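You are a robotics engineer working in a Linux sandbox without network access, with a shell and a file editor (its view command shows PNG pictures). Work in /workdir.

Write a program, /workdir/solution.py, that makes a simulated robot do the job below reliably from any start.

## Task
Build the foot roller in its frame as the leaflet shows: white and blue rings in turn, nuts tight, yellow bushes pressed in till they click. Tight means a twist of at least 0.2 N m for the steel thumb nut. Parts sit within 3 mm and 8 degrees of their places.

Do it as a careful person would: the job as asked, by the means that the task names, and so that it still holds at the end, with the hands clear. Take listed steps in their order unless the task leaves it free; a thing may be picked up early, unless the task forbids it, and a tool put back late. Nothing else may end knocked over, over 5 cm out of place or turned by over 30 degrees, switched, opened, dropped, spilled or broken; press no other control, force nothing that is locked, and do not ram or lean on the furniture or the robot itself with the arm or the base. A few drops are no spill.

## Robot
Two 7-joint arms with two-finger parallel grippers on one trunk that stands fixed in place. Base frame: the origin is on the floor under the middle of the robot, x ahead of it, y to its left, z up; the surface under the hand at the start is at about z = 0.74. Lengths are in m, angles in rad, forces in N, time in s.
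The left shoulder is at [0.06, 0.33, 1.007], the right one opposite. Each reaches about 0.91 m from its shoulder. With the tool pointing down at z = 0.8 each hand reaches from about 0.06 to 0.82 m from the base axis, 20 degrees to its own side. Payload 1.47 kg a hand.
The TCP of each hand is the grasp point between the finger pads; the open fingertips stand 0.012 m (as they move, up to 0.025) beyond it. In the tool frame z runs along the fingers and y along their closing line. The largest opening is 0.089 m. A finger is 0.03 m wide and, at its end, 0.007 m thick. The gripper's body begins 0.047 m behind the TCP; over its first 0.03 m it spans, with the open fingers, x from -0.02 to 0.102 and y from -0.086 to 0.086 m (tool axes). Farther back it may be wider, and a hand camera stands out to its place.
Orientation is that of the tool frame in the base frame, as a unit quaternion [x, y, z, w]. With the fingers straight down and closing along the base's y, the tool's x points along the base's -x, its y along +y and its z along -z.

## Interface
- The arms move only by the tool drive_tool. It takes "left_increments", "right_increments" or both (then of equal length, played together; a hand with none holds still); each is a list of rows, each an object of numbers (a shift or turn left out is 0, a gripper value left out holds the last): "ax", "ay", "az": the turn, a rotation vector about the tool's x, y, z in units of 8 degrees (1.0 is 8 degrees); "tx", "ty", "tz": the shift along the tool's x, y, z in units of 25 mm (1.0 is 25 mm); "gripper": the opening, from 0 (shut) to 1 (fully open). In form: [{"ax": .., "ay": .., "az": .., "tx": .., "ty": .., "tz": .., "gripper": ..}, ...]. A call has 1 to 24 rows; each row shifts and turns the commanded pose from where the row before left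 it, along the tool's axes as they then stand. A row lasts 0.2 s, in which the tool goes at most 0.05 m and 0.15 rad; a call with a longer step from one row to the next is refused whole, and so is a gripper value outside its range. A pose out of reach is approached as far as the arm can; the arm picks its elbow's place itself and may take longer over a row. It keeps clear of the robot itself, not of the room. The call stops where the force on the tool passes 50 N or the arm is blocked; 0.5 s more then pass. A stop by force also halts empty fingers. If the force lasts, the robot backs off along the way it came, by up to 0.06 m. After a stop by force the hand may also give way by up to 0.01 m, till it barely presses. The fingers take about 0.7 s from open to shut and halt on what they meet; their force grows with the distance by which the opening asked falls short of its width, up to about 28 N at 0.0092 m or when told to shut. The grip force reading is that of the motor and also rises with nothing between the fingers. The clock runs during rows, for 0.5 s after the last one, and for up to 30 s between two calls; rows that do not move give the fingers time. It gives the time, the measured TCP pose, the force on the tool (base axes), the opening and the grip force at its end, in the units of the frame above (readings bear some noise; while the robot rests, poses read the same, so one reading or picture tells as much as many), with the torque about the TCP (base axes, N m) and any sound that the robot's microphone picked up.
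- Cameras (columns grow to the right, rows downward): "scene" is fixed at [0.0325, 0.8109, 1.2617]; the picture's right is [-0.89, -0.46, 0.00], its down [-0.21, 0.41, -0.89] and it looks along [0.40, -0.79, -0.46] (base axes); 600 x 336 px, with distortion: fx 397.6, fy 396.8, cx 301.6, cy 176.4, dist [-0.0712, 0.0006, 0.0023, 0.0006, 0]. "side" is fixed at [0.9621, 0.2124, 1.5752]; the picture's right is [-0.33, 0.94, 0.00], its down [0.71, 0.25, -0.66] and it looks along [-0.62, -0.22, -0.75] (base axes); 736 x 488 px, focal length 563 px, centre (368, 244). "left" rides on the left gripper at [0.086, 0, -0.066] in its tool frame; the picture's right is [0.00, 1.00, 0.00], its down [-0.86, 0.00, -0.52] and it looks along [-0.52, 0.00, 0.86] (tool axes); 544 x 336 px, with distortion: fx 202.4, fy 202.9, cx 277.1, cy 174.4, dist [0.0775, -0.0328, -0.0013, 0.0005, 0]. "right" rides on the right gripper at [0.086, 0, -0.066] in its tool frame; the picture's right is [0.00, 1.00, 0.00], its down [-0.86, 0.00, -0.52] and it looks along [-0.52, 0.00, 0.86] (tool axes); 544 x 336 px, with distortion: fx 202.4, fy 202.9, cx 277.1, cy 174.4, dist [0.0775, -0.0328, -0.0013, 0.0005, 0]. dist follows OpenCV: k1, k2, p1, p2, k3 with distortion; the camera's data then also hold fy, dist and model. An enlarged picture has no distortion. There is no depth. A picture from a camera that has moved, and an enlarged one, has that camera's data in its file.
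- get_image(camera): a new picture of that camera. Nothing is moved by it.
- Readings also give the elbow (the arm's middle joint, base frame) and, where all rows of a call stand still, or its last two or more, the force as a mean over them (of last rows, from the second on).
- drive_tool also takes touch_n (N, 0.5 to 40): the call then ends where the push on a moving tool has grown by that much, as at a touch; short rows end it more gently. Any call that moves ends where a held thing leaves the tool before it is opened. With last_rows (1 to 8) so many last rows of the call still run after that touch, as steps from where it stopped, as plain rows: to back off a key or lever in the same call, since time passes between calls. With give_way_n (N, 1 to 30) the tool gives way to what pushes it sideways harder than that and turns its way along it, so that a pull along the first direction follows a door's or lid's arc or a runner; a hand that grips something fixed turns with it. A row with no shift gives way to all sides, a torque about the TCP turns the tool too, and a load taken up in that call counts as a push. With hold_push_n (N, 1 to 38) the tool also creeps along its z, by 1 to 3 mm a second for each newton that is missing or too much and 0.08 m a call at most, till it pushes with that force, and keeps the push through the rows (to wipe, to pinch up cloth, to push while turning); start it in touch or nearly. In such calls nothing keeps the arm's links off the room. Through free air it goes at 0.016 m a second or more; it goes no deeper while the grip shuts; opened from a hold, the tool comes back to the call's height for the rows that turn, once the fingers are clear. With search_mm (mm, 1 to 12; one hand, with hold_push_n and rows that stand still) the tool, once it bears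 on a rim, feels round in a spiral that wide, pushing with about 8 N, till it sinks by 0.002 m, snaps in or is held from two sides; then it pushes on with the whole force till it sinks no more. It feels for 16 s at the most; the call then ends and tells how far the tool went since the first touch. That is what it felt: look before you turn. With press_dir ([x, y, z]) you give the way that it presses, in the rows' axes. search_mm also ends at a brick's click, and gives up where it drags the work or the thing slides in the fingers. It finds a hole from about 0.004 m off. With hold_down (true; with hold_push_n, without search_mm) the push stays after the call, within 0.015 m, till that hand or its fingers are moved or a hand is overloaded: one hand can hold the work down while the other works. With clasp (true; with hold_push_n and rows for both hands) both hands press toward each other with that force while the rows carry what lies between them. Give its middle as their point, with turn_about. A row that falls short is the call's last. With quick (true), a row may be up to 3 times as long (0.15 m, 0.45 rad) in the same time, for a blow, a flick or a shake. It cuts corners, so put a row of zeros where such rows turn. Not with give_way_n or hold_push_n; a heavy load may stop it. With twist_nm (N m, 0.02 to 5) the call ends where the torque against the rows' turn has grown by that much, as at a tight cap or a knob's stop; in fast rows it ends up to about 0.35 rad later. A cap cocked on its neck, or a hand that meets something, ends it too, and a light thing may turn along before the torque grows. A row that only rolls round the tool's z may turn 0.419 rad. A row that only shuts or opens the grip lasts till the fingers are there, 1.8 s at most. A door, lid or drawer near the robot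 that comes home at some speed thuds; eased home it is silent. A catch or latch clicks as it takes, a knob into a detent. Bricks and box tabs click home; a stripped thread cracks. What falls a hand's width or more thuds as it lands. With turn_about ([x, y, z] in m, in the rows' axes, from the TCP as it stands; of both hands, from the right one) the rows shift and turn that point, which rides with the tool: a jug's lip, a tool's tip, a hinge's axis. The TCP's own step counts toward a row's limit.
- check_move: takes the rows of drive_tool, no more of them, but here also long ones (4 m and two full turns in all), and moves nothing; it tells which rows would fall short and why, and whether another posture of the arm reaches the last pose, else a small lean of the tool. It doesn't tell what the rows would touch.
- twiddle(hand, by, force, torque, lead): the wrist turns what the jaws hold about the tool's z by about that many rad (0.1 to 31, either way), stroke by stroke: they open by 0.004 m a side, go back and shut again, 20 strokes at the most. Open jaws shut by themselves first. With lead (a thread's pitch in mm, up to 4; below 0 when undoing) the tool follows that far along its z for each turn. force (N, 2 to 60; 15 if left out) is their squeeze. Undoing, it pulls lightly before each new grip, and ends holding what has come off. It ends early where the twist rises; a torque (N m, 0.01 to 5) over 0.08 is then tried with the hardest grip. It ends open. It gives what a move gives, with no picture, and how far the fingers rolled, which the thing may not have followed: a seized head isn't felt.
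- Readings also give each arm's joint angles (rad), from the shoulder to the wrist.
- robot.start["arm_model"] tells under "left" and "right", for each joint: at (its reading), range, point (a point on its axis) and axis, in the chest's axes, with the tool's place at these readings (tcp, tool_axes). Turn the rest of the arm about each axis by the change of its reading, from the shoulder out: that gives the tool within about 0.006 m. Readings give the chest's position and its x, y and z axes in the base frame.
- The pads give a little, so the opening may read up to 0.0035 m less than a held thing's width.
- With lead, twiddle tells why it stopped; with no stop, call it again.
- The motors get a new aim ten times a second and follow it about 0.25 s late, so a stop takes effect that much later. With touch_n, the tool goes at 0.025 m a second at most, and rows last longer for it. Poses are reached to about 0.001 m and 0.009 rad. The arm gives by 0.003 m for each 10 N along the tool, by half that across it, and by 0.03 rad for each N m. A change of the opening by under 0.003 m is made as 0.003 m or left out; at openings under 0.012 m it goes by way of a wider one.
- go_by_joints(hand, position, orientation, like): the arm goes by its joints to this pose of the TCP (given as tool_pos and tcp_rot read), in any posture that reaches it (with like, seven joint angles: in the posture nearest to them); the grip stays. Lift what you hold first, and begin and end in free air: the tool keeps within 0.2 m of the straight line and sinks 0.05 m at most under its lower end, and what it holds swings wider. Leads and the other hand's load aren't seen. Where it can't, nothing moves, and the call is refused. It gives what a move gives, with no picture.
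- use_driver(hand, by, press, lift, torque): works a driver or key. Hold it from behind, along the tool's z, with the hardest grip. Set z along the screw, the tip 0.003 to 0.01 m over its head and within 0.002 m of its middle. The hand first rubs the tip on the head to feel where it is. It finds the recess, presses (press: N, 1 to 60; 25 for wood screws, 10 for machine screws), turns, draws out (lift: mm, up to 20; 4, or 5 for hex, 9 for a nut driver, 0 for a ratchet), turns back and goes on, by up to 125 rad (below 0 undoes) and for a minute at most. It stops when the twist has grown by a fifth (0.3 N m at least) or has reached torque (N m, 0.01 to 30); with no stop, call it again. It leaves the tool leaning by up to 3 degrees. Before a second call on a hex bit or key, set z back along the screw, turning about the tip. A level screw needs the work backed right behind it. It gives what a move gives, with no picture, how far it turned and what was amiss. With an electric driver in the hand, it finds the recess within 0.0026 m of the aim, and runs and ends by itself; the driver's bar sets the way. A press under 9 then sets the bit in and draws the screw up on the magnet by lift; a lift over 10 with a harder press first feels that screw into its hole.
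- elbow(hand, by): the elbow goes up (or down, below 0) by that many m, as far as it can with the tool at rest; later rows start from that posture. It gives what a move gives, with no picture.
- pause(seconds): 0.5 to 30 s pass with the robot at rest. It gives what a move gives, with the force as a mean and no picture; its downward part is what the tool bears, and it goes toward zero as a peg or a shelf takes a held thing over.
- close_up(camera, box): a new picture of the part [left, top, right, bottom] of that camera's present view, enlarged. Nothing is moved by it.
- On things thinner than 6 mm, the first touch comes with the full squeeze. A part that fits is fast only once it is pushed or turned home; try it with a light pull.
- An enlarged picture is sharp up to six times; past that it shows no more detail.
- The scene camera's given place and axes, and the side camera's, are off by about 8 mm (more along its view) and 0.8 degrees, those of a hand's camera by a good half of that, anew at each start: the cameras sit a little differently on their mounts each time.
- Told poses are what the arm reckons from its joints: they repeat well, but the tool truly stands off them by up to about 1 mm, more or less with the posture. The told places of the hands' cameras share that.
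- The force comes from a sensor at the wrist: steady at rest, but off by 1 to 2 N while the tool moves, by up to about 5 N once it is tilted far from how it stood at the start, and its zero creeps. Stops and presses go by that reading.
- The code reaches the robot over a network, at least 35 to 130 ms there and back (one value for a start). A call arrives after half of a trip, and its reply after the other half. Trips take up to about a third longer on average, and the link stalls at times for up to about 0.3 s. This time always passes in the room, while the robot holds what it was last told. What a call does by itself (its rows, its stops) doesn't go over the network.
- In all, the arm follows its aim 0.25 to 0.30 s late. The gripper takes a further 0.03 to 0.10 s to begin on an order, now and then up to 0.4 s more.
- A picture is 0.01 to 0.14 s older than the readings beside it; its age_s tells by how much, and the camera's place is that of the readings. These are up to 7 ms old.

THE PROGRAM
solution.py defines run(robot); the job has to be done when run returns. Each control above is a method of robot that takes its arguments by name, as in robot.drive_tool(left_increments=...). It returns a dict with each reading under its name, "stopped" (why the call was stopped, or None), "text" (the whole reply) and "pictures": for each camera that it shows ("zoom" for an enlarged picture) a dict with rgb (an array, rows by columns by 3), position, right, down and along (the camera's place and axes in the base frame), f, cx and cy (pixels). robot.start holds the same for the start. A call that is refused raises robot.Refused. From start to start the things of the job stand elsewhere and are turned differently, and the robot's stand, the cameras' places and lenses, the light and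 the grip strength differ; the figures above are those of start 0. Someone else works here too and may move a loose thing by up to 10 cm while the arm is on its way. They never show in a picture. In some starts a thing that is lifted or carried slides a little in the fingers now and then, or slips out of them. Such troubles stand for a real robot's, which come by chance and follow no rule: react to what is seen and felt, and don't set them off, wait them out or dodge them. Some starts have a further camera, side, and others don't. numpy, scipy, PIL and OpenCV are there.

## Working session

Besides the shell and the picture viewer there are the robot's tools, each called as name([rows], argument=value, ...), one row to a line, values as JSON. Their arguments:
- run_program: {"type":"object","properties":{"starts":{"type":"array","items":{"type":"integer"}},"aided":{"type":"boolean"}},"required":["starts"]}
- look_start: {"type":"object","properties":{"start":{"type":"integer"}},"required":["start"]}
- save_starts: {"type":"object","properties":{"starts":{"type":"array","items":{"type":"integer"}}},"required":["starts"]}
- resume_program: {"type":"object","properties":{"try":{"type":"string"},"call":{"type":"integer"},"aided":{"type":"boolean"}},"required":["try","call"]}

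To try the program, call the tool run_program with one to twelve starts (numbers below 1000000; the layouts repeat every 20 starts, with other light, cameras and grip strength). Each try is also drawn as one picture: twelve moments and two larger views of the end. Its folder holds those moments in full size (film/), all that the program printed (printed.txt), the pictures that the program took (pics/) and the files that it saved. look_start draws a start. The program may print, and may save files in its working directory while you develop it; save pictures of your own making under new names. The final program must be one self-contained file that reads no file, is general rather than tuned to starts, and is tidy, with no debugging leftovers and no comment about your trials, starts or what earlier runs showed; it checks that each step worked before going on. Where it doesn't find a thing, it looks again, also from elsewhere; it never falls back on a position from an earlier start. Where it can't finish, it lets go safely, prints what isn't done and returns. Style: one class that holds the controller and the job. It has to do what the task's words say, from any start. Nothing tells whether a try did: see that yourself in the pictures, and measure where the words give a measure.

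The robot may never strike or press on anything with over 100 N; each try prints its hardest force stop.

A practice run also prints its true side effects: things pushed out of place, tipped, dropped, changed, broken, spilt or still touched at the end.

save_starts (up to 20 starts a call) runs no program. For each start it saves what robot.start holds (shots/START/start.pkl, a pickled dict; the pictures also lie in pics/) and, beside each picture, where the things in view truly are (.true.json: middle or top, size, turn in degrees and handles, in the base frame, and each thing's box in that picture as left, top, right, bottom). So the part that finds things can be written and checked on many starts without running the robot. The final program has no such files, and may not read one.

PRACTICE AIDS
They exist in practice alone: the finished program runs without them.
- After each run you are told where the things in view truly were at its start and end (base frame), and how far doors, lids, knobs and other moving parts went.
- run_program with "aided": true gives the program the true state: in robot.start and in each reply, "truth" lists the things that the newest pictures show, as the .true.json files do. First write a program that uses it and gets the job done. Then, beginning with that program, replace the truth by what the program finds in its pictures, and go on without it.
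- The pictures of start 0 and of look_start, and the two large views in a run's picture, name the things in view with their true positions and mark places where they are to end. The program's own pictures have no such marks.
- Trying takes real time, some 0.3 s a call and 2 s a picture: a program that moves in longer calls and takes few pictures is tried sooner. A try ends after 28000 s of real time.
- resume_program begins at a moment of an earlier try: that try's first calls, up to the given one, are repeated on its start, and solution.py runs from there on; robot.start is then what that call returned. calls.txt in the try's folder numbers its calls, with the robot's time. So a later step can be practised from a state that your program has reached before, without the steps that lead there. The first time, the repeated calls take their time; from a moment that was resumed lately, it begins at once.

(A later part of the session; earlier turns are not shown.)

run_program(starts=[100,101,102,103,104,105,106,107,108,109,110,111])

```text
start 100: the program ran to its end; ended at 1065 s after 384 calls; force stops 0; side effects: none; picture: runs/030_start100/film.png
truly, at the start (base frame, m): hexagon shaft middle [0.275, -0.015, 0.815], turned -90.0 degrees; knobbed ring middle [0.488, -0.132, 0.749], turned -122.0 degrees; ribbed ring middle [0.243, -0.406, 0.749], turned -174.0 degrees; knobbed ring middle [0.508, 0.088, 0.749], turned 133.0 degrees; ribbed ring middle [0.204, -0.029, 0.749], turned -101.0 degrees; knobbed ring middle [0.531, 0.363, 0.749], turned 121.0 degrees; hexagon shaft middle [0.275, -0.085, 0.815], turned -90.0 degrees; ribbed ring middle [0.307, -0.364, 0.749], turned 50.0 degrees; knobbed ring middle [0.247, 0.103, 0.749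], turned 70.0 degrees; ribbed ring middle [0.442, -0.216, 0.749], turned -68.0 degrees; knobbed ring middle [0.527, 0.181, 0.749], turned 70.0 degrees; ribbed ring middle [0.296, -0.216, 0.749], turned -44.0 degrees; side plate middle [0.356, 0.314, 0.745], turned -97.0 degrees; flanged bush middle [0.415, 0.149, 0.748], turned 54.0 degrees; steel thumb nut middle [0.525, -0.267, 0.747], turned -94.0 degrees; flanged bush middle [0.384, -0.241, 0.748], turned -35.0 degrees
truly, at the end (base frame, m): hexagon shaft middle [0.405, -0.02, 0.823], turned -94.0 degrees; knobbed ring middle [0.406, -0.02, 0.781], turned -123.0 degrees; ribbed ring middle [0.406, -0.08, 0.853], turned -123.0 degrees; knobbed ring middle [0.406, -0.08, 0.799], turned 177.0 degrees; ribbed ring middle [0.406, -0.08, 0.817], turned -123.0 degrees; knobbed ring middle [0.405, -0.02, 0.853], turned 56.0 degrees; hexagon shaft middle [0.405, -0.08, 0.823], turned -93.0 degrees; ribbed ring middle [0.405, -0.02, 0.835], turned 56.0 degrees; knobbed ring middle [0.405, -0.02, 0.817], turned 56.0 degrees; ribbed ring middle [0.406, -0.08, 0.781], turned -63.0 degrees; knobbed ring middle [0.406, -0.08, 0.835], turned 57.0 degrees; ribbed ring middle [0.405, -0.02, 0.799], turned -64.0 degrees; side plate middle [0.406, -0.05, 0.869], turned -90.0 degrees; flanged bush middle [0.406, -0.08, 0.877], turned 30.0 degrees; steel thumb nut middle [0.405, 0.026, 0.882], turned -144.0 degrees; flanged bush middle [0.406, -0.02, 0.877], turned 9.0 degrees
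fitted 17 calls 384

start 101: the program ran to its end; ended at 1023 s after 389 calls; force stops 0; side effects: none; picture: runs/030_start101/film.png
truly, at the start (base frame, m): hexagon shaft middle [0.425, -0.015, 0.815], turned -90.0 degrees; knobbed ring middle [0.581, 0.125, 0.749], turned -110.0 degrees; ribbed ring middle [0.651, -0.196, 0.749], turned -52.0 degrees; knobbed ring middle [0.483, 0.097, 0.749], turned -82.0 degrees; ribbed ring middle [0.444, -0.146, 0.749], turned 55.0 degrees; knobbed ring middle [0.771, 0.285, 0.749], turned -81.0 degrees; hexagon shaft middle [0.425, -0.085, 0.815], turned -90.0 degrees; ribbed ring middle [0.602, -0.29, 0.749], turned -154.0 degrees; knobbed ring middle [0.665, 0.041, 0.749], turned -130.0 degrees; ribbed ring middle [0.62, -0.036, 0.749], turned 81.0 degrees; knobbed ring middle [0.683, 0.281, 0.749], turned -135.0 degrees; ribbed ring middle [0.458, -0.26, 0.749], turned -21.0 degrees; side plate middle [0.399, 0.249, 0.745], turned 93.0 degrees; flanged bush middle [0.387, -0.37, 0.748], turned -115.0 degrees; steel thumb nut middle [0.536, -0.238, 0.747], turned -161.0 degrees; flanged bush middle [0.482, -0.356, 0.748], turned -21.0 degrees
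truly, at the end (base frame, m): hexagon shaft middle [0.555, -0.019, 0.823], turned -90.0 degrees; knobbed ring middle [0.555, -0.02, 0.817], turned -120.0 degrees; ribbed ring middle [0.555, -0.079, 0.817], turned -59.0 degrees; knobbed ring middle [0.555, -0.079, 0.799], turned -58.0 degrees; ribbed ring middle [0.555, -0.02, 0.799], turned 0.0 degrees; knobbed ring middle [0.555, -0.02, 0.853], turned -120.0 degrees; hexagon shaft middle [0.555, -0.079, 0.823], turned -89.0 degrees; ribbed ring middle [0.555, -0.08, 0.853], turned -119.0 degrees; knobbed ring middle [0.555, -0.019, 0.781], turned -119.0 degrees; ribbed ring middle [0.555, -0.079, 0.781], turned -178.0 degrees; knobbed ring middle [0.555, -0.08, 0.835], turned -179.0 degrees; ribbed ring middle [0.555, -0.02, 0.835], turned 0.0 degrees; side plate middle [0.555, -0.05, 0.869], turned 90.0 degrees; flanged bush middle [0.555, -0.08, 0.877], turned -39.0 degrees; steel thumb nut middle [0.555, 0.027, 0.882], turned -126.0 degrees; flanged bush middle [0.555, -0.02, 0.877], turned 33.0 degrees
fitted 17 calls 389

start 102: the program ran to its end; ended at 1068 s after 387 calls; force stops 0; side effects: none; picture: runs/030_start102/film.png
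truly, at the start (base frame, m): hexagon shaft middle [0.325, 0.035, 0.815], turned -90.0 degrees; knobbed ring middle [0.529, 0.19, 0.749], turned -100.0 degrees; ribbed ring middle [0.34, -0.148, 0.749], turned 154.0 degrees; knobbed ring middle [0.459, 0.275, 0.749], turned 13.0 degrees; ribbed ring middle [0.545, 0.013, 0.749], turned -158.0 degrees; knobbed ring middle [0.613, 0.288, 0.749], turned -166.0 degrees; hexagon shaft middle [0.325, -0.035, 0.815], turned -90.0 degrees; ribbed ring middle [0.542, -0.062, 0.749], turned -83.0 degrees; knobbed ring middle [0.445, 0.162, 0.749], turned 61.0 degrees; ribbed ring middle [0.459, -0.167, 0.749], turned -46.0 degrees; knobbed ring middle [0.444, 0.504, 0.749], turned 3.0 degrees; ribbed ring middle [0.3, -0.356, 0.749], turned 24.0 degrees; side plate middle [0.308, 0.298, 0.745], turned 66.0 degrees; flanged bush middle [0.272, -0.288, 0.748], turned -103.0 degrees; steel thumb nut middle [0.377, -0.083, 0.747], turned 179.0 degrees; flanged bush middle [0.591, -0.293, 0.748], turned -41.0 degrees
truly, at the end (base frame, m): hexagon shaft middle [0.455, 0.03, 0.823], turned -87.0 degrees; knobbed ring middle [0.456, -0.03, 0.799], turned -116.0 degrees; ribbed ring middle [0.456, 0.03, 0.835], turned -177.0 degrees; knobbed ring middle [0.456, 0.03, 0.817], turned 2.0 degrees; ribbed ring middle [0.455, -0.03, 0.781], turned 179.0 degrees; knobbed ring middle [0.456, -0.03, 0.835], turned 180.0 degrees; hexagon shaft middle [0.456, -0.03, 0.823], turned -91.0 degrees; ribbed ring middle [0.456, 0.03, 0.799], turned -58.0 degrees; knobbed ring middle [0.455, 0.03, 0.781], turned 123.0 degrees; ribbed ring middle [0.456, -0.03, 0.817], turned 0.0 degrees; knobbed ring middle [0.456, 0.03, 0.853], turned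 -57.0 degrees; ribbed ring middle [0.456, -0.03, 0.853], turned 59.0 degrees; side plate middle [0.456, 0.0, 0.869], turned 90.0 degrees; flanged bush middle [0.456, -0.03, 0.877], turned -87.0 degrees; steel thumb nut middle [0.455, 0.076, 0.882], turned -179.0 degrees; flanged bush middle [0.456, 0.03, 0.877], turned 11.0 degrees
Trying again: the yellow bush did not go in.
fitted 17 calls 387

start 103: the program ran to its end; ended at 1052 s after 405 calls; force stops 1, the hardest at 50 N; side effects: none; picture: runs/030_start103/film.png
truly, at the start (base frame, m): hexagon shaft middle [0.375, 0.135, 0.815], turned -90.0 degrees; knobbed ring middle [0.519, 0.286, 0.749], turned -94.0 degrees; ribbed ring middle [0.424, 0.155, 0.749], turned -94.0 degrees; knobbed ring middle [0.44, 0.249, 0.749], turned 54.0 degrees; ribbed ring middle [0.565, -0.049, 0.749], turned 101.0 degrees; knobbed ring middle [0.5, 0.564, 0.749], turned -35.0 degrees; hexagon shaft middle [0.375, 0.065, 0.815], turned -90.0 degrees; ribbed ring middle [0.496, -0.261, 0.749], turned -60.0 degrees; knobbed ring middle [0.369, 0.478, 0.749], turned -21.0 degrees; ribbed ring middle [0.38, -0.289, 0.749], turned 64.0 degrees; knobbed ring middle [0.61, 0.449, 0.749], turned 178.0 degrees; ribbed ring middle [0.493, -0.125, 0.749], turned -105.0 degrees; side plate middle [0.358, 0.287, 0.745], turned 93.0 degrees; flanged bush middle [0.615, -0.101, 0.748], turned -98.0 degrees; steel thumb nut middle [0.47, -0.039, 0.747], turned 105.0 degrees; flanged bush middle [0.417, -0.211, 0.748], turned -110.0 degrees
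truly, at the end (base frame, m): hexagon shaft middle [0.505, 0.131, 0.823], turned -89.0 degrees; knobbed ring middle [0.505, 0.07, 0.799], turned -120.0 degrees; ribbed ring middle [0.505, 0.07, 0.781], turned -120.0 degrees; knobbed ring middle [0.505, 0.131, 0.781], turned -119.0 degrees; ribbed ring middle [0.505, 0.13, 0.799], turned 61.0 degrees; knobbed ring middle [0.505, 0.131, 0.853], turned -179.0 degrees; hexagon shaft middle [0.505, 0.071, 0.823], turned -90.0 degrees; ribbed ring middle [0.505, 0.131, 0.835], turned -59.0 degrees; knobbed ring middle [0.505, 0.071, 0.835], turned -60.0 degrees; ribbed ring middle [0.505, 0.071, 0.853], turned 60.0 degrees; knobbed ring middle [0.505, 0.13, 0.817], turned 121.0 degrees; ribbed ring middle [0.505, 0.071, 0.817], turned -120.0 degrees; side plate middle [0.505, 0.101, 0.869], turned 90.0 degrees; flanged bush middle [0.505, 0.131, 0.877], turned -69.0 degrees; steel thumb nut middle [0.505, 0.176, 0.882], turned 112.0 degrees; flanged bush middle [0.505, 0.071, 0.877], turned -63.0 degrees
Trying again: the blue ring is no longer where it was.
fitted 17 calls 405

start 104: the program ran to its end; ended at 1654 s after 661 calls; force stops 0; side effects: none; picture: runs/030_start104/film.png
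truly, at the start (base frame, m): hexagon shaft middle [0.375, -0.015, 0.815], turned -90.0 degrees; knobbed ring middle [0.638, 0.01, 0.749], turned -90.0 degrees; ribbed ring middle [0.514, -0.258, 0.749], turned 24.0 degrees; knobbed ring middle [0.555, 0.336, 0.749], turned -135.0 degrees; ribbed ring middle [0.382, -0.49, 0.749], turned 122.0 degrees; knobbed ring middle [0.4, 0.107, 0.749], turned 121.0 degrees; hexagon shaft middle [0.375, -0.085, 0.815], turned -90.0 degrees; ribbed ring middle [0.653, -0.113, 0.749], turned 136.0 degrees; knobbed ring middle [0.437, -0.102, 0.749], turned -83.0 degrees; ribbed ring middle [0.53, -0.352, 0.749], turned -82.0 degrees; knobbed ring middle [0.74, 0.121, 0.749], turned -38.0 degrees; ribbed ring middle [0.576, -0.165, 0.749], turned -143.0 degrees; side plate middle [0.457, 0.283, 0.745], turned -84.0 degrees; flanged bush middle [0.313, 0.045, 0.748], turned 104.0 degrees; steel thumb nut middle [0.304, -0.099, 0.747], turned 173.0 degrees; flanged bush middle [0.571, -0.074, 0.748], turned 65.0 degrees
truly, at the end (base frame, m): hexagon shaft middle [0.505, -0.02, 0.823], turned -90.0 degrees; knobbed ring middle [0.505, -0.08, 0.799], turned -60.0 degrees; ribbed ring middle [0.505, -0.079, 0.817], turned 60.0 degrees; knobbed ring middle [0.504, -0.02, 0.853], turned 180.0 degrees; ribbed ring middle [0.505, -0.079, 0.853], turned 179.0 degrees; knobbed ring middle [0.504, -0.019, 0.817], turned 120.0 degrees; hexagon shaft middle [0.505, -0.079, 0.823], turned -90.0 degrees; ribbed ring middle [0.504, -0.019, 0.799], turned 120.0 degrees; knobbed ring middle [0.504, -0.019, 0.781], turned -60.0 degrees; ribbed ring middle [0.504, -0.019, 0.835], turned -60.0 degrees; knobbed ring middle [0.505, -0.079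, 0.835], turned -62.0 degrees; ribbed ring middle [0.505, -0.079, 0.781], turned -61.0 degrees; side plate middle [0.505, -0.049, 0.869], turned -90.0 degrees; flanged bush middle [0.313, 0.045, 0.748], turned 104.0 degrees; steel thumb nut middle [0.505, 0.026, 0.882], turned 164.0 degrees; flanged bush middle [0.59, -0.052, 0.753], turned 168.0 degrees
Trying again: the top plate has slipped out of the fingers.
Trying again: the thumb nut has slipped out of the fingers.
Trying again: the yellow bush has slipped out of the fingers.
Trying again: the right arm fell short of its aim.
Trying again: the fingers did not close on the yellow bush.
Trying again: the fingers did not close on the yellow bush.
Trying again: the fingers did not close on the yellow bush.
Trying again: the fingers did not close on the yellow bush.
Trying again: the fingers did not close on the yellow bush.
Stopped because the fingers did not close on the yellow bush. Not done: yellow bush, yellow bush.
fitted 15 calls 661

start 105: the program ran to its end; ended at 1021 s after 377 calls; force stops 0; side effects: none; picture: runs/030_start105/film.png
truly, at the start (base frame, m): hexagon shaft middle [0.325, 0.085, 0.815], turned -90.0 degrees; knobbed ring middle [0.545, 0.284, 0.749], turned -124.0 degrees; ribbed ring middle [0.413, -0.221, 0.749], turned -120.0 degrees; knobbed ring middle [0.538, 0.112, 0.749], turned 128.0 degrees; ribbed ring middle [0.559, -0.074, 0.749], turned 171.0 degrees; knobbed ring middle [0.581, 0.418, 0.749], turned 112.0 degrees; hexagon shaft middle [0.325, 0.015, 0.815], turned -90.0 degrees; ribbed ring middle [0.296, -0.212, 0.749], turned -142.0 degrees; knobbed ring middle [0.303, -0.094, 0.749], turned -120.0 degrees; ribbed ring middle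 [0.339, -0.348, 0.749], turned -162.0 degrees; knobbed ring middle [0.424, 0.22, 0.749], turned 120.0 degrees; ribbed ring middle [0.524, -0.453, 0.749], turned -23.0 degrees; side plate middle [0.338, 0.355, 0.745], turned -85.0 degrees; flanged bush middle [0.259, 0.045, 0.748], turned 113.0 degrees; steel thumb nut middle [0.423, -0.298, 0.747], turned -108.0 degrees; flanged bush middle [0.382, 0.104, 0.748], turned -177.0 degrees
truly, at the end (base frame, m): hexagon shaft middle [0.455, 0.08, 0.823], turned -90.0 degrees; knobbed ring middle [0.455, 0.02, 0.835], turned 180.0 degrees; ribbed ring middle [0.455, 0.08, 0.799], turned -120.0 degrees; knobbed ring middle [0.455, 0.08, 0.781], turned 60.0 degrees; ribbed ring middle [0.455, 0.02, 0.781], turned -180.0 degrees; knobbed ring middle [0.455, 0.08, 0.853], turned 59.0 degrees; hexagon shaft middle [0.455, 0.02, 0.823], turned -90.0 degrees; ribbed ring middle [0.455, 0.02, 0.817], turned -121.0 degrees; knobbed ring middle [0.455, 0.08, 0.817], turned -120.0 degrees; ribbed ring middle [0.455, 0.08, 0.835], turned -121.0 degrees; knobbed ring middle [0.455, 0.02, 0.799], turned 59.0 degrees; ribbed ring middle [0.455, 0.02, 0.853], turned -1.0 degrees; side plate middle [0.456, 0.05, 0.869], turned -90.0 degrees; flanged bush middle [0.456, 0.02, 0.877], turned 114.0 degrees; steel thumb nut middle [0.455, 0.126, 0.882], turned -72.0 degrees; flanged bush middle [0.455, 0.08, 0.877], turned -133.0 degrees
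fitted 17 calls 377

start 106: the program ran to its end; ended at 1344 s after 532 calls; force stops 0; side effects: none; picture: runs/030_start106/film.png
truly, at the start (base frame, m): hexagon shaft middle [0.425, 0.085, 0.815], turned -90.0 degrees; knobbed ring middle [0.655, 0.187, 0.749], turned -76.0 degrees; ribbed ring middle [0.477, -0.263, 0.749], turned 169.0 degrees; knobbed ring middle [0.534, 0.196, 0.749], turned 49.0 degrees; ribbed ring middle [0.511, -0.352, 0.749], turned -173.0 degrees; knobbed ring middle [0.656, 0.428, 0.749], turned -118.0 degrees; hexagon shaft middle [0.425, 0.015, 0.815], turned -90.0 degrees; ribbed ring middle [0.54, -0.246, 0.749], turned 160.0 degrees; knobbed ring middle [0.427, 0.25, 0.749], turned 108.0 degrees; ribbed ring middle [0.655, -0.035, 0.749], turned -177.0 degrees; knobbed ring middle [0.687, 0.292, 0.749], turned 31.0 degrees; ribbed ring middle [0.64, -0.355, 0.749], turned -60.0 degrees; side plate middle [0.491, 0.469, 0.745], turned -144.0 degrees; flanged bush middle [0.715, -0.302, 0.748], turned -131.0 degrees; steel thumb nut middle [0.371, -0.228, 0.747], turned -103.0 degrees; flanged bush middle [0.635, 0.036, 0.748], turned 67.0 degrees
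truly, at the end (base frame, m): hexagon shaft middle [0.555, 0.08, 0.823], turned -90.0 degrees; knobbed ring middle [0.555, 0.02, 0.799], turned -60.0 degrees; ribbed ring middle [0.555, 0.02, 0.817], turned -179.0 degrees; knobbed ring middle [0.555, 0.081, 0.781], turned -120.0 degrees; ribbed ring middle [0.555, 0.08, 0.835], turned -61.0 degrees; knobbed ring middle [0.555, 0.08, 0.853], turned 120.0 degrees; hexagon shaft middle [0.555, 0.021, 0.823], turned -90.0 degrees; ribbed ring middle [0.555, 0.081, 0.799], turned -180.0 degrees; knobbed ring middle [0.555, 0.081, 0.817], turned 60.0 degrees; ribbed ring middle [0.555, 0.02, 0.781], turned 180.0 degrees; knobbed ring middle [0.556, 0.021, 0.835], turned 0.0 degrees; ribbed ring middle [0.556, 0.021, 0.853], turned -1.0 degrees; side plate middle [0.555, 0.051, 0.869], turned 90.0 degrees; flanged bush middle [0.555, 0.021, 0.877], turned -72.0 degrees; steel thumb nut middle [0.555, -0.026, 0.882], turned -89.0 degrees; flanged bush middle [0.555, 0.081, 0.877], turned -34.0 degrees
Trying again: the blue ring has slipped out of the fingers.
Trying again: the white ring has slipped out of the fingers.
Trying again: the white ring has slipped out of the fingers.
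Trying again: the thumb nut has slipped out of the fingers.
fitted 17 calls 532

start 107: the program ran to its end; ended at 1133 s after 438 calls; force stops 0; side effects: none; picture: runs/030_start107/film.png
truly, at the start (base frame, m): hexagon shaft middle [0.325, 0.035, 0.815], turned -90.0 degrees; knobbed ring middle [0.544, 0.052, 0.749], turned 11.0 degrees; ribbed ring middle [0.38, -0.221, 0.749], turned 130.0 degrees; knobbed ring middle [0.541, 0.134, 0.749], turned 11.0 degrees; ribbed ring middle [0.325, -0.286, 0.749], turned -14.0 degrees; knobbed ring middle [0.588, 0.429, 0.749], turned -105.0 degrees; hexagon shaft middle [0.325, -0.035, 0.815], turned -90.0 degrees; ribbed ring middle [0.661, -0.368, 0.749], turned 155.0 degrees; knobbed ring middle [0.355, 0.405, 0.749], turned 4.0 degrees; ribbed ring middle [0.509, -0.452, 0.749], turned 89.0 degrees; knobbed ring middle [0.261, 0.014, 0.749], turned -75.0 degrees; ribbed ring middle [0.547, -0.075, 0.749], turned 156.0 degrees; side plate middle [0.457, 0.271, 0.745], turned -154.0 degrees; flanged bush middle [0.315, 0.14, 0.748], turned -109.0 degrees; steel thumb nut middle [0.372, -0.519, 0.747], turned -143.0 degrees; flanged bush middle [0.408, -0.155, 0.748], turned -29.0 degrees
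truly, at the end (base frame, m): hexagon shaft middle [0.455, 0.03, 0.823], turned -90.0 degrees; knobbed ring middle [0.455, 0.03, 0.781], turned 0.0 degrees; ribbed ring middle [0.455, 0.03, 0.799], turned 120.0 degrees; knobbed ring middle [0.455, -0.031, 0.799], turned 61.0 degrees; ribbed ring middle [0.455, -0.031, 0.817], turned 2.0 degrees; knobbed ring middle [0.455, 0.03, 0.853], turned -121.0 degrees; hexagon shaft middle [0.455, -0.03, 0.823], turned -90.0 degrees; ribbed ring middle [0.455, 0.03, 0.835], turned 179.0 degrees; knobbed ring middle [0.455, -0.031, 0.835], turned -60.0 degrees; ribbed ring middle [0.455, -0.031, 0.853], turned 120.0 degrees; knobbed ring middle [0.455, 0.03, 0.817], turned 180.0 degrees; ribbed ring middle [0.455, -0.031, 0.781], turned 121.0 degrees; side plate middle [0.455, 0.0, 0.869], turned 90.0 degrees; flanged bush middle [0.455, -0.03, 0.877], turned -146.0 degrees; steel thumb nut middle [0.455, -0.076, 0.882], turned -53.0 degrees; flanged bush middle [0.455, 0.03, 0.877], turned -46.0 degrees
Trying again: the white ring is no longer where it was.
Trying again: the top plate has slipped out of the fingers.
Trying again: the thumb nut has slipped out of the fingers.
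fitted 17 calls 438

start 108: the program ran to its end; ended at 1044 s after 362 calls; force stops 0; side effects: none; picture: runs/030_start108/film.png
truly, at the start (base frame, m): hexagon shaft middle [0.425, 0.035, 0.815], turned -90.0 degrees; knobbed ring middle [0.357, -0.005, 0.749], turned 179.0 degrees; ribbed ring middle [0.37, -0.428, 0.749], turned -125.0 degrees; knobbed ring middle [0.522, 0.186, 0.749], turned -172.0 degrees; ribbed ring middle [0.528, -0.441, 0.749], turned -5.0 degrees; knobbed ring middle [0.615, 0.41, 0.749], turned 159.0 degrees; hexagon shaft middle [0.425, -0.035, 0.815], turned -90.0 degrees; ribbed ring middle [0.669, -0.258, 0.749], turned -39.0 degrees; knobbed ring middle [0.444, 0.097, 0.749], turned 86.0 degrees; ribbed ring middle [0.696, -0.105, 0.749], turned -87.0 degrees; knobbed ring middle [0.525, 0.459, 0.749], turned 178.0 degrees; ribbed ring middle [0.526, -0.312, 0.749], turned -48.0 degrees; side plate middle [0.428, 0.243, 0.745], turned -83.0 degrees; flanged bush middle [0.45, -0.314, 0.748], turned -44.0 degrees; steel thumb nut middle [0.597, -0.243, 0.747], turned -36.0 degrees; flanged bush middle [0.422, -0.107, 0.748], turned 154.0 degrees
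truly, at the end (base frame, m): hexagon shaft middle [0.555, 0.031, 0.823], turned -90.0 degrees; knobbed ring middle [0.556, 0.031, 0.817], turned -120.0 degrees; ribbed ring middle [0.556, -0.029, 0.853], turned -62.0 degrees; knobbed ring middle [0.555, -0.029, 0.799], turned 179.0 degrees; ribbed ring middle [0.556, 0.031, 0.835], turned 60.0 degrees; knobbed ring middle [0.556, -0.03, 0.835], turned 119.0 degrees; hexagon shaft middle [0.555, -0.03, 0.823], turned -91.0 degrees; ribbed ring middle [0.556, 0.031, 0.799], turned 0.0 degrees; knobbed ring middle [0.556, 0.031, 0.781], turned 120.0 degrees; ribbed ring middle [0.555, -0.029, 0.781], turned -121.0 degrees; knobbed ring middle [0.556, 0.031, 0.853], turned 180.0 degrees; ribbed ring middle [0.555, -0.029, 0.817], turned -1.0 degrees; side plate middle [0.555, 0.0, 0.869], turned -90.0 degrees; flanged bush middle [0.555, -0.03, 0.877], turned 9.0 degrees; steel thumb nut middle [0.555, -0.075, 0.882], turned -17.0 degrees; flanged bush middle [0.555, 0.03, 0.877], turned 169.0 degrees
fitted 17 calls 362

start 109: the program ran to its end; ended at 1020 s after 383 calls; force stops 0; side effects: none; picture: runs/030_start109/film.png
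truly, at the start (base frame, m): hexagon shaft middle [0.325, -0.065, 0.815], turned -90.0 degrees; knobbed ring middle [0.56, 0.316, 0.749], turned -43.0 degrees; ribbed ring middle [0.509, -0.306, 0.749], turned 74.0 degrees; knobbed ring middle [0.556, -0.166, 0.749], turned 156.0 degrees; ribbed ring middle [0.62, -0.416, 0.749], turned 20.0 degrees; knobbed ring middle [0.312, 0.103, 0.749], turned -101.0 degrees; hexagon shaft middle [0.325, -0.135, 0.815], turned -90.0 degrees; ribbed ring middle [0.389, -0.369, 0.749], turned 146.0 degrees; knobbed ring middle [0.647, 0.165, 0.749], turned 29.0 degrees; ribbed ring middle [0.506, -0.515, 0.749], turned 52.0 degrees; knobbed ring middle [0.435, 0.072, 0.749], turned 68.0 degrees; ribbed ring middle [0.29, -0.357, 0.749], turned -140.0 degrees; side plate middle [0.35, 0.244, 0.745], turned 115.0 degrees; flanged bush middle [0.348, -0.241, 0.748], turned 57.0 degrees; steel thumb nut middle [0.436, -0.476, 0.747], turned 81.0 degrees; flanged bush middle [0.258, -0.301, 0.748], turned 98.0 degrees
truly, at the end (base frame, m): hexagon shaft middle [0.455, -0.069, 0.823], turned -88.0 degrees; knobbed ring middle [0.456, -0.069, 0.853], turned -58.0 degrees; ribbed ring middle [0.455, -0.069, 0.799], turned 122.0 degrees; knobbed ring middle [0.455, -0.069, 0.781], turned -178.0 degrees; ribbed ring middle [0.456, -0.069, 0.835], turned 62.0 degrees; knobbed ring middle [0.456, -0.069, 0.817], turned -58.0 degrees; hexagon shaft middle [0.455, -0.129, 0.823], turned -91.0 degrees; ribbed ring middle [0.456, -0.129, 0.781], turned 178.0 degrees; knobbed ring middle [0.456, -0.129, 0.835], turned -1.0 degrees; ribbed ring middle [0.456, -0.129, 0.853], turned 119.0 degrees; knobbed ring middle [0.456, -0.129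, 0.799], turned 58.0 degrees; ribbed ring middle [0.456, -0.129, 0.817], turned -119.0 degrees; side plate middle [0.456, -0.1, 0.869], turned 90.0 degrees; flanged bush middle [0.456, -0.07, 0.877], turned 80.0 degrees; steel thumb nut middle [0.455, -0.176, 0.882], turned 147.0 degrees; flanged bush middle [0.456, -0.13, 0.877], turned -169.0 degrees
Trying again: the blue ring is no longer where it was.
fitted 17 calls 383

start 110: the program ran to its end; ended at 1009 s after 373 calls; force stops 0; side effects: none; picture: runs/030_start110/film.png
truly, at the start (base frame, m): hexagon shaft middle [0.375, 0.085, 0.815], turned -90.0 degrees; knobbed ring middle [0.484, 0.352, 0.749], turned 119.0 degrees; ribbed ring middle [0.471, -0.287, 0.749], turned 61.0 degrees; knobbed ring middle [0.507, 0.527, 0.749], turned 100.0 degrees; ribbed ring middle [0.348, -0.099, 0.749], turned 40.0 degrees; knobbed ring middle [0.486, 0.218, 0.749], turned 42.0 degrees; hexagon shaft middle [0.375, 0.015, 0.815], turned -90.0 degrees; ribbed ring middle [0.733, -0.189, 0.749], turned 112.0 degrees; knobbed ring middle [0.602, 0.111, 0.749], turned 44.0 degrees; ribbed ring middle [0.322, 0.06, 0.749], turned 142.0 degrees; knobbed ring middle [0.347, 0.436, 0.749], turned -128.0 degrees; ribbed ring middle [0.556, -0.113, 0.749], turned -158.0 degrees; side plate middle [0.342, 0.258, 0.745], turned 97.0 degrees; flanged bush middle [0.627, -0.002, 0.748], turned 41.0 degrees; steel thumb nut middle [0.374, -0.265, 0.747], turned -90.0 degrees; flanged bush middle [0.652, -0.324, 0.748], turned 24.0 degrees
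truly, at the end (base frame, m): hexagon shaft middle [0.505, 0.081, 0.823], turned -88.0 degrees; knobbed ring middle [0.505, 0.081, 0.817], turned 63.0 degrees; ribbed ring middle [0.505, 0.021, 0.853], turned 60.0 degrees; knobbed ring middle [0.505, 0.081, 0.853], turned 61.0 degrees; ribbed ring middle [0.505, 0.02, 0.817], turned 60.0 degrees; knobbed ring middle [0.505, 0.02, 0.799], turned -60.0 degrees; hexagon shaft middle [0.505, 0.021, 0.823], turned -90.0 degrees; ribbed ring middle [0.505, 0.081, 0.835], turned 121.0 degrees; knobbed ring middle [0.505, 0.081, 0.781], turned 3.0 degrees; ribbed ring middle [0.505, 0.08, 0.799], turned -119.0 degrees; knobbed ring middle [0.505, 0.021, 0.835], turned -180.0 degrees; ribbed ring middle [0.505, 0.02, 0.781], turned -120.0 degrees; side plate middle [0.505, 0.051, 0.869], turned 90.0 degrees; flanged bush middle [0.505, 0.081, 0.877], turned 70.0 degrees; steel thumb nut middle [0.505, -0.026, 0.882], turned -68.0 degrees; flanged bush middle [0.505, 0.021, 0.877], turned 82.0 degrees
Trying again: the white ring is no longer where it was.
fitted 17 calls 373

start 111: the program ran to its end; ended at 1113 s after 415 calls; force stops 0; side effects: none; picture: runs/030_start111/film.png
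truly, at the start (base frame, m): hexagon shaft middle [0.275, 0.035, 0.815], turned -90.0 degrees; knobbed ring middle [0.525, -0.056, 0.749], turned 87.0 degrees; ribbed ring middle [0.293, -0.134, 0.749], turned 93.0 degrees; knobbed ring middle [0.537, 0.079, 0.749], turned -130.0 degrees; ribbed ring middle [0.498, -0.245, 0.749], turned 83.0 degrees; knobbed ring middle [0.462, 0.225, 0.749], turned -34.0 degrees; hexagon shaft middle [0.275, -0.035, 0.815], turned -90.0 degrees; ribbed ring middle [0.295, -0.263, 0.749], turned -141.0 degrees; knobbed ring middle [0.33, 0.109, 0.749], turned 80.0 degrees; ribbed ring middle [0.416, -0.25, 0.749], turned 130.0 degrees; knobbed ring middle [0.456, 0.351, 0.749], turned -20.0 degrees; ribbed ring middle [0.469, -0.473, 0.749], turned 9.0 degrees; side plate middle [0.314, 0.28, 0.745], turned -108.0 degrees; flanged bush middle [0.363, -0.143, 0.748], turned 39.0 degrees; steel thumb nut middle [0.492, -0.155, 0.747], turned 104.0 degrees; flanged bush middle [0.313, -0.44, 0.748], turned 30.0 degrees
truly, at the end (base frame, m): hexagon shaft middle [0.406, 0.031, 0.823], turned -91.0 degrees; knobbed ring middle [0.405, -0.03, 0.799], turned 60.0 degrees; ribbed ring middle [0.405, -0.03, 0.781], turned 60.0 degrees; knobbed ring middle [0.406, 0.031, 0.817], turned -120.0 degrees; ribbed ring middle [0.406, -0.029, 0.817], turned 120.0 degrees; knobbed ring middle [0.406, -0.029, 0.835], turned -120.0 degrees; hexagon shaft middle [0.405, -0.029, 0.823], turned -91.0 degrees; ribbed ring middle [0.406, 0.031, 0.835], turned -121.0 degrees; knobbed ring middle [0.405, 0.03, 0.781], turned 0.0 degrees; ribbed ring middle [0.406, 0.031, 0.799], turned 120.0 degrees; knobbed ring middle [0.406, 0.031, 0.853],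 turned -61.0 degrees; ribbed ring middle [0.406, -0.029, 0.853], turned 59.0 degrees; side plate middle [0.406, 0.001, 0.869], turned -90.0 degrees; flanged bush middle [0.406, 0.031, 0.877], turned 100.0 degrees; steel thumb nut middle [0.405, 0.076, 0.882], turned 126.0 degrees; flanged bush middle [0.406, -0.029, 0.877], turned 123.0 degrees
Trying again: the white ring has slipped out of the fingers.
fitted 17 calls 415
```

```bash
cd /workdir; python3 dev/st.py 030 700; sed -n '/bush has slipped/,$p' runs/030_start104/log.txt | grep -v -E "^ things|^  #.*F\[-?0\.[0-9], -?0\.[0-9], -?0\.[0-9]\].*\] $" | head -50 | cut -c1-330
```

```text
030_start100 calls 384 t 1065 | 3white:put_down | 10blue:put_down | 14nut:search#334
030_start101 calls 389 t 1023 | 2blue:put_down | 9white:f57 check l 0.89 [-0.2,-1.2,0.7,9.1,-0.0,-0.1] | 11white:put_down | 11white:f68 check l 0.88 [-0.0,-0.8,1.7,6.2,-0.4,-0.2] | 13nut:f77 check r 0.97 [-1.7,-0.3,-3.3,-0.1,-1.1,1.5] | 15bush:f85 check r 0.69 [2.4,-0.2,2.2,0.0,0.0,0.0]
030_start102 calls 387 t 1068 | 1shaft:f22 close r 0.92 [-2.2,0.0,2.6,0.0,0.0,0.0] | 9white:f55 check l 0.84 [-0.5,0.4,0.2,-1.7,-0.2,0.1] | 13nut:f72 close r 0.82 [1.6,-2.7,-0.9,0.0,0.0,-0.1] | 13nut:put_down | 13nut:f74 close r 0.99 [2.8,0.6,-1.3,0.0,0.0,-0.0] | 15bush:search#347 | 15bush:#347 !Trying again: the yellow bush did not go in. | 15bush:search#353
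030_start103 calls 405 t 1052 | 2blue:f26 close l 0.15 [4.7,4.8,-0.6,0.0,0.0,-0.2] | 2blue:#85 !Trying again: the blue ring is no longer where it was. | 2blue:put_down | 11white:f67 check l 0.87 [-0.4,-0.8,1.2,7.5,-0.3,0.0] | 13nut:put_down | 14nut:search#353
030_start104 calls 661 t 1654 | 3white:put_down | 9white:put_down | 12plate:#296 heard thud | 12plate:#296 !Trying again: the top plate has slipped out of the fingers. | 12plate:f71 on_sp l 0.23 [0.9,0.1,0.3,0.1,-0.7,-0.0] | 12plate:f72 on_sp l 0.23 [1.0,2.2,-9.0,0.4,-0.3,-0.0] | 13nut:#331 !Trying again: the thumb nut has slipped out of the fingers. | 13nut:f79 on_sp r 0.18 [1.1,0.1,-1.3,0.0,0.1,0.7] | 13nut:f80 on_sp r 0.19 [3.7,0.2,-14.5,0.0,0.3,6.5] | 13nut:rescue | 14nut:f92 close r 0.92 [-2.1,0.1,2.9,0.0,0.0,-0.0] | 14nut:f93 check r 0.98 [2.2,-0.0,0.5,0.6,-0.0,0.1] | 15bush:put_down | 15bush:#423 !Trying again: the yellow bush has slipped out of the fingers. | 15bush:f99 on_sp r 0.29 [2.7,0.1,0.6,0.0,-0.2,-0.0] | 15
030_start105 calls 377 t 1021 | 5white:f39 check l 0.83 [1.1,-0.2,0.3,-1.8,-0.1,0.0] | 15bush:put_down
030_start106 calls 532 t 1344 | 8blue:#204 !Trying again: the blue ring has slipped out of the fingers. | 8blue:f51 on_sp r 0.18 [1.5,1.1,3.0,0.2,0.0,-26.3] | 8blue:f52 on_sp r 0.15 [-4.2,0.2,-16.9,-0.0,0.1,-18.1] | 8blue:rescue | 11white:#294 !Trying again: the white ring has slipped out of the fingers. | 11white:f73 on_sp l 0.15 [-2.1,0.2,3.1,-0.0,-0.1,8.4] | 11white:f74 on_sp l 0.13 [-3.7,0.2,-19.5,0.1,0.3,8.8] | 11white:rescue | 11white:#330 !Trying again: the white ring has slipped out of the fingers. | 11white:f83 on_sp l 0.13 [-0.8,0.5,0.9,-0.1,-0.1,20.2] | 11white:f84 on_sp l 0.17 [-4.3,0.1,-18.3,0.1,0.2,9.7] | 11white:rescue | 14nut:#422 !Trying again: the thumb nut has slipped out of the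 fingers. | 14nut:f107 on_
030_start107 calls 438 t 1132 | 3white:f30 close l 0.0 [0.0,0.0,0.0,0.0,0.0,-0.0] | 3white:#104 !Trying again: the white ring is no longer where it was. | 6blue:f46 on_sp r 0.46 [0.2,0.1,-0.0,0.1,0.0,-17.4] | 7white:f49 check r 0.86 [-0.5,-0.5,1.6,3.7,-0.2,-0.0] | 12plate:#285 !Trying again: the top plate has slipped out of the fingers. | 12plate:f70 on_sp l 0.22 [2.0,1.8,-1.5,0.3,0.7,1.2] | 12plate:f71 on_sp l 0.24 [1.2,-1.2,-15.1,0.1,0.9,1.1] | 14nut:#339 !Trying again: the thumb nut has slipped out of the fingers. | 14nut:f82 on_sp r 0.16 [1.4,1.3,-0.4,-0.0,0.2,-0.2] | 14nut:f83 on_sp r 0.24 [3.2,-0.2,-14.6,-0.1,0.2,-6.7] | 14nut:rescue
030_start108 calls 362 t 1044 | 15bush:search#330
030_start109 calls 383 t 1020 | 2blue:f26 close r 0.01 [1.2,0.0,0.1,0.0,0.0,-0.0] | 2blue:#85 !Trying again: the blue ring is no longer where it was. | 16bush:put_down
030_start110 calls 373 t 1009 | 3white:f30 close l 0.0 [0.0,0.0,0.0,0.0,0.0,0.0] | 3white:#101 !Trying again: the white ring is no longer where it was.
030_start111 calls 415 t 1113 | 1shaft:f23 check r 0.18 [-2.7,-0.2,-0.4,0.0,0.7,-0.0] | 1shaft:f24 check r 0.75 [0.4,0.3,-26.8,-0.1,0.2,0.0] | 9white:#214 !Trying again: the white ring has slipped out of the fingers. | 9white:f57 on_sp l 0.13 [0.6,-1.2,1.1,-0.1,-0.1,-23.3] | 9white:f58 on_sp l 0.2 [4.3,-2.4,-30.3,0.3,0.1,14.3] | 9white:rescue | 15bush:put_down | 16bush:search#406
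TROUBLE Trying again: the yellow bush has slipped out of the fingers.
 fit99 on_spindle bush 0.29 d[2.7, 0.1, 0.6, 0.0, -0.2, -0.0] at[504.6, -22.9, 885.6]
 fit100 on_spindle bush 0.29 d[2.3, 0.1, -10.9, 0.0, -0.2, -0.0] at[504.6, -22.5, 886.3]
RESCUE ['yellow bush'] call 429
 suspects101 [[590, -54, 752]] near [595.0, -35.0]
 fit102 examine yellow_bush 0.80 d[-1.6, -1.9, -1.7, 12.1, -3.7, -0.0] at[589.0, -55.7, 752.4] tilt89 [0.86, 0.75, 0.31, 0.97] []
 fit103 examine yellow_bush 0.42 d[-0.0, -1.2, 0.7, 12.8, 0.2, 0.0] at[589.1, -54.9, 751.5] tilt150 [0.38, 0.47, 0.23, 0.48] []
 fit104 examine yellow_bush 0.45 d[-0.1, -1.5, 1.8, -15.2, 1.9, -0.0] at[589.1, -55.9, 753.1] tilt28 [0.44, 0.47, 0.25, 0.5] []
 fit105 examine yellow_bush 0.42 d[0.8, -1.1, 0.7, 5.3, 14.3, -0.0] at[589.1, -55.1, 751.6] tilt150 [0.41, 0.43, 0.22, 0.46] []
 fit106 examine yellow_bush 0.49 d[-0.9, -1.3, 0.8, -3.3, 13.4, 0.0] at[589.0, -55.5, 752.2] tilt12 [0.4, 0.57, 0.2, 0.62] []
 examined yellow bush [590.0, -54.0, 752.0] (89, [589.0, -55.7, 752.4], np.float64(-0.6), [])
STAND_UP ['yellow bush'] call 449
 righting right (np.float64(1.44), [590.8, -47.9, 772.2], 'yaw77 lean-0.00 put1.00')
  #450 drive r t1159 r24  p[592.9, -46.7, 830.9] F[-0.1, -1.9, 13.5] M[0.16, 0.84, 0.13] g37.9 q[0.2, 0.6, 0.4, 1.6, -0.3, 1.0, 2.4] 
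  #451 drive r t1159 r1  p[593.2, -46.4, 829.7] F[2.5, -1.9, 22.1] M[0.28, 1.54, 0.1] g38.9 q[0.2, 0.6, 0.4, 1.6, -0.3, 1.0, 2.4] 
  #452 drive r t1160 r2  p[593.7, -46.4, 829.8] F[6.2, -0.8, 31.2] M[0.29, 2.33, 0.03] g39.1 q[0.2, 0.6, 0.4, 1.6, -0.3, 1.0, 2.4] 
TROUBLE Trying again: the right arm fell short of its aim.
 fit107 on_spindle bush 0.32 d[3.1, 0.0, 0.1, 0.0, -0.2, -0.0] at[504.5, -23.3, 885.1]
 fit108 on_spindle bush 0.26 d[2.9, -0.0, -11.9, 0.0, -0.2, -0.0] at[504.5, -23.1, 885.3]
RESCUE ['yellow bush'] call 460
 suspects109 [[590, -54, 752]] near [595.0, -35.0]
 fit110 examine yellow_bush 0.78 d[-1.5, -1.7, -1.5, 11.3, -3.7, -0.0] at[589.1, -55.8, 752.7] tilt88 [0.92, 0.78, 0.25, 0.78] []
 fit111 examine yellow_bush 0.38 d[0.0, -0.9, 0.5, 12.2, 0.1, 0.0] at[589.3, -54.7, 751.6] tilt151 [0.33, 0.44, 0.14, 0.43] []
 fit112 examine yellow_bush 0.46 d[0.1, -1.0, 1.7, -11.6, -0.6, -0.0] at[589.3, -55.4, 753.2] tilt31 [0.45, 0.62, 0.26, 0.47] []
 fit113 examine yellow_bush 0.38 d[0.6, -0.7, 0.4, 4.7, 13.8, -0.0] at[589.3, -54.7, 751.8] tilt151 [0.32, 0.43, 0.11, 0.43] []
 fit114 examine yellow_bush 0.50 d[-0.6, -1.2, 1.2, -2.8, 13.0, 0.0] at[589.2, -55.5, 752.6] tilt12 [0.4, 0.6, 0.16, 0.64] []
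 examined yellow bush [590.0, -54.0, 752.0] (88, [589.1, -55.8, 752.7], np.float64(-0.4), [])
STAND_UP ['yellow bush'] call 482
 righting right (np.float64(1.34), [590.9, -48.0, 772.5], 'yaw77 lean-0.00 put1.00')
  #483 drive r t1239 r24  p[593.5, -47.4, 830.5] F[0.5, -1.0, 12.9] M[0.14, 0.86, 0.08] g38.4 q[0.4, 0.6, 0.1, 1.6, -0.1, 0.9, 2.3] 
  #484 drive r t1240 r2  p[593.9, -47.6, 829.7] F[1.9, -2.2, 21.1] M[0.28, 1.44, 0.09] g38.9 q[0.4, 0.6, 0.1, 1.6, -0.1, 0.9, 2.3] 
  #485 drive r t1241 r17 {'touch_n': 5} p[594.0, -46.4, 828.8] F[0.1, 0.6, 1.0] M[-0.09, 0.01, 0.0] g37.2 q[0.4, 0.6, 0.1, 1.6, -0.0, 0.9, 2.3] stopped in row 4 (right hand): the force on the tool changed by as much as was asked; the commanded pose now lies on the row's line, as far along as the tool got
TROUBLE Trying again: the fingers did not close on the yellow bush.
 fit115 on_spindle bush 0.34 d[2.9, 0.1, 0.4, 0.0, -0.2, -0.0] at[504.5, -23.1, 885.4]
 fit116 on_spindle bush 0.26 d[2.4, 0.0, -10.9, -0.0, -0.2, -0.0] at[504.5, -22.6, 886.3]
RESCUE ['yellow bush'] call 495
 suspects117 [[590, -54, 752]] near [595.0, -35.0]
 fit118 examine yellow_bush 0.76 d[-1.0, 0.8, -1.0, -3.5, -2.3, 0.0] at[589.1, -55.9, 752.6] tilt88 [0.9, 0.72, 0.31, 0.81] []
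 fit119 examine yellow_bush 0.39 d[-0.0, -1.0, 0.6, 10.9, -2.3, 0.0] at[589.3, -54.8, 751.6] tilt153 [0.34, 0.45, 0.22, 0.46] []
 fit120 examine yellow_bush 0.46 d[-0.0, -1.0, 2.0, -12.1, -1.3, 0.0] at[589.1, -55.4, 753.4] tilt31 [0.41, 0.5, 0.26, 0.55] []
 fit121 examine yellow_bush 0.39 d[0.6, -0.9, 0.7, 5.1, 13.2, -0.0] at[589.2, -54.9, 751.5] tilt151 [0.32, 0.48, 0.2, 0.46] []
 fit122 examine yellow_bush 0.50 d[-0.7, -1.2, 0.9, -2.2, 11.8, 0.0] at[589.2, -55.4, 752.3] tilt13 [0.44, 0.57, 0.16, 0.64] []
 examined yellow bush [590.0, -54.0, 752.0] (88, [589.1, -55.9, 752.6], np.float64(-0.5), [])
STAND_UP ['yellow bush'] call 515
 righting right (np.float64(1.33), [590.8, -48.0, 772.4], 'yaw78 lean-0.00 put1.00')
  #516 drive r t1318 r24  p[593.1, -47.5, 830.7] F[0.8, -0.8, 12.9] M[0.08, 0.81, 0.08] g37.9 q[0.1, 0.7, 0.5, 1.6, -0.4, 1.0, 2.5] 
  #517 drive r t1319 r1  p[593.7, -47.8, 829.6] F[2.8, -2.7, 22.3] M[0.24, 1.57, 0.19] g38.9 q[0.1, 0.7, 0.5, 1.6, -0.4, 1.0, 2.5] 
  #518 drive r t1320 r2  p[593.5, -47.5, 829.2] F[6.9, -2.4, 29.8] M[0.31, 2.26, 0.12] g38.9 q[0.1, 0.7, 0.5, 1.6, -0.4, 1.0, 2.5] 
  #519 drive r t1321 r17 {'touch_n': 5} p[593.6, -47.1, 828.8] F[0.8, 0.8, 0.5] M[-0.11, 0.08, 0.02] g36.7 q[0.1, 0.7, 0.5, 1.6, -0.3, 1.0, 2.5] stopped in row 3 (right hand): the force on the tool changed by as much as was asked; the commanded pose now lies on the row's line, as far along as the tool got
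TROUBLE Trying again: the fingers did not close on the yellow bush.
```

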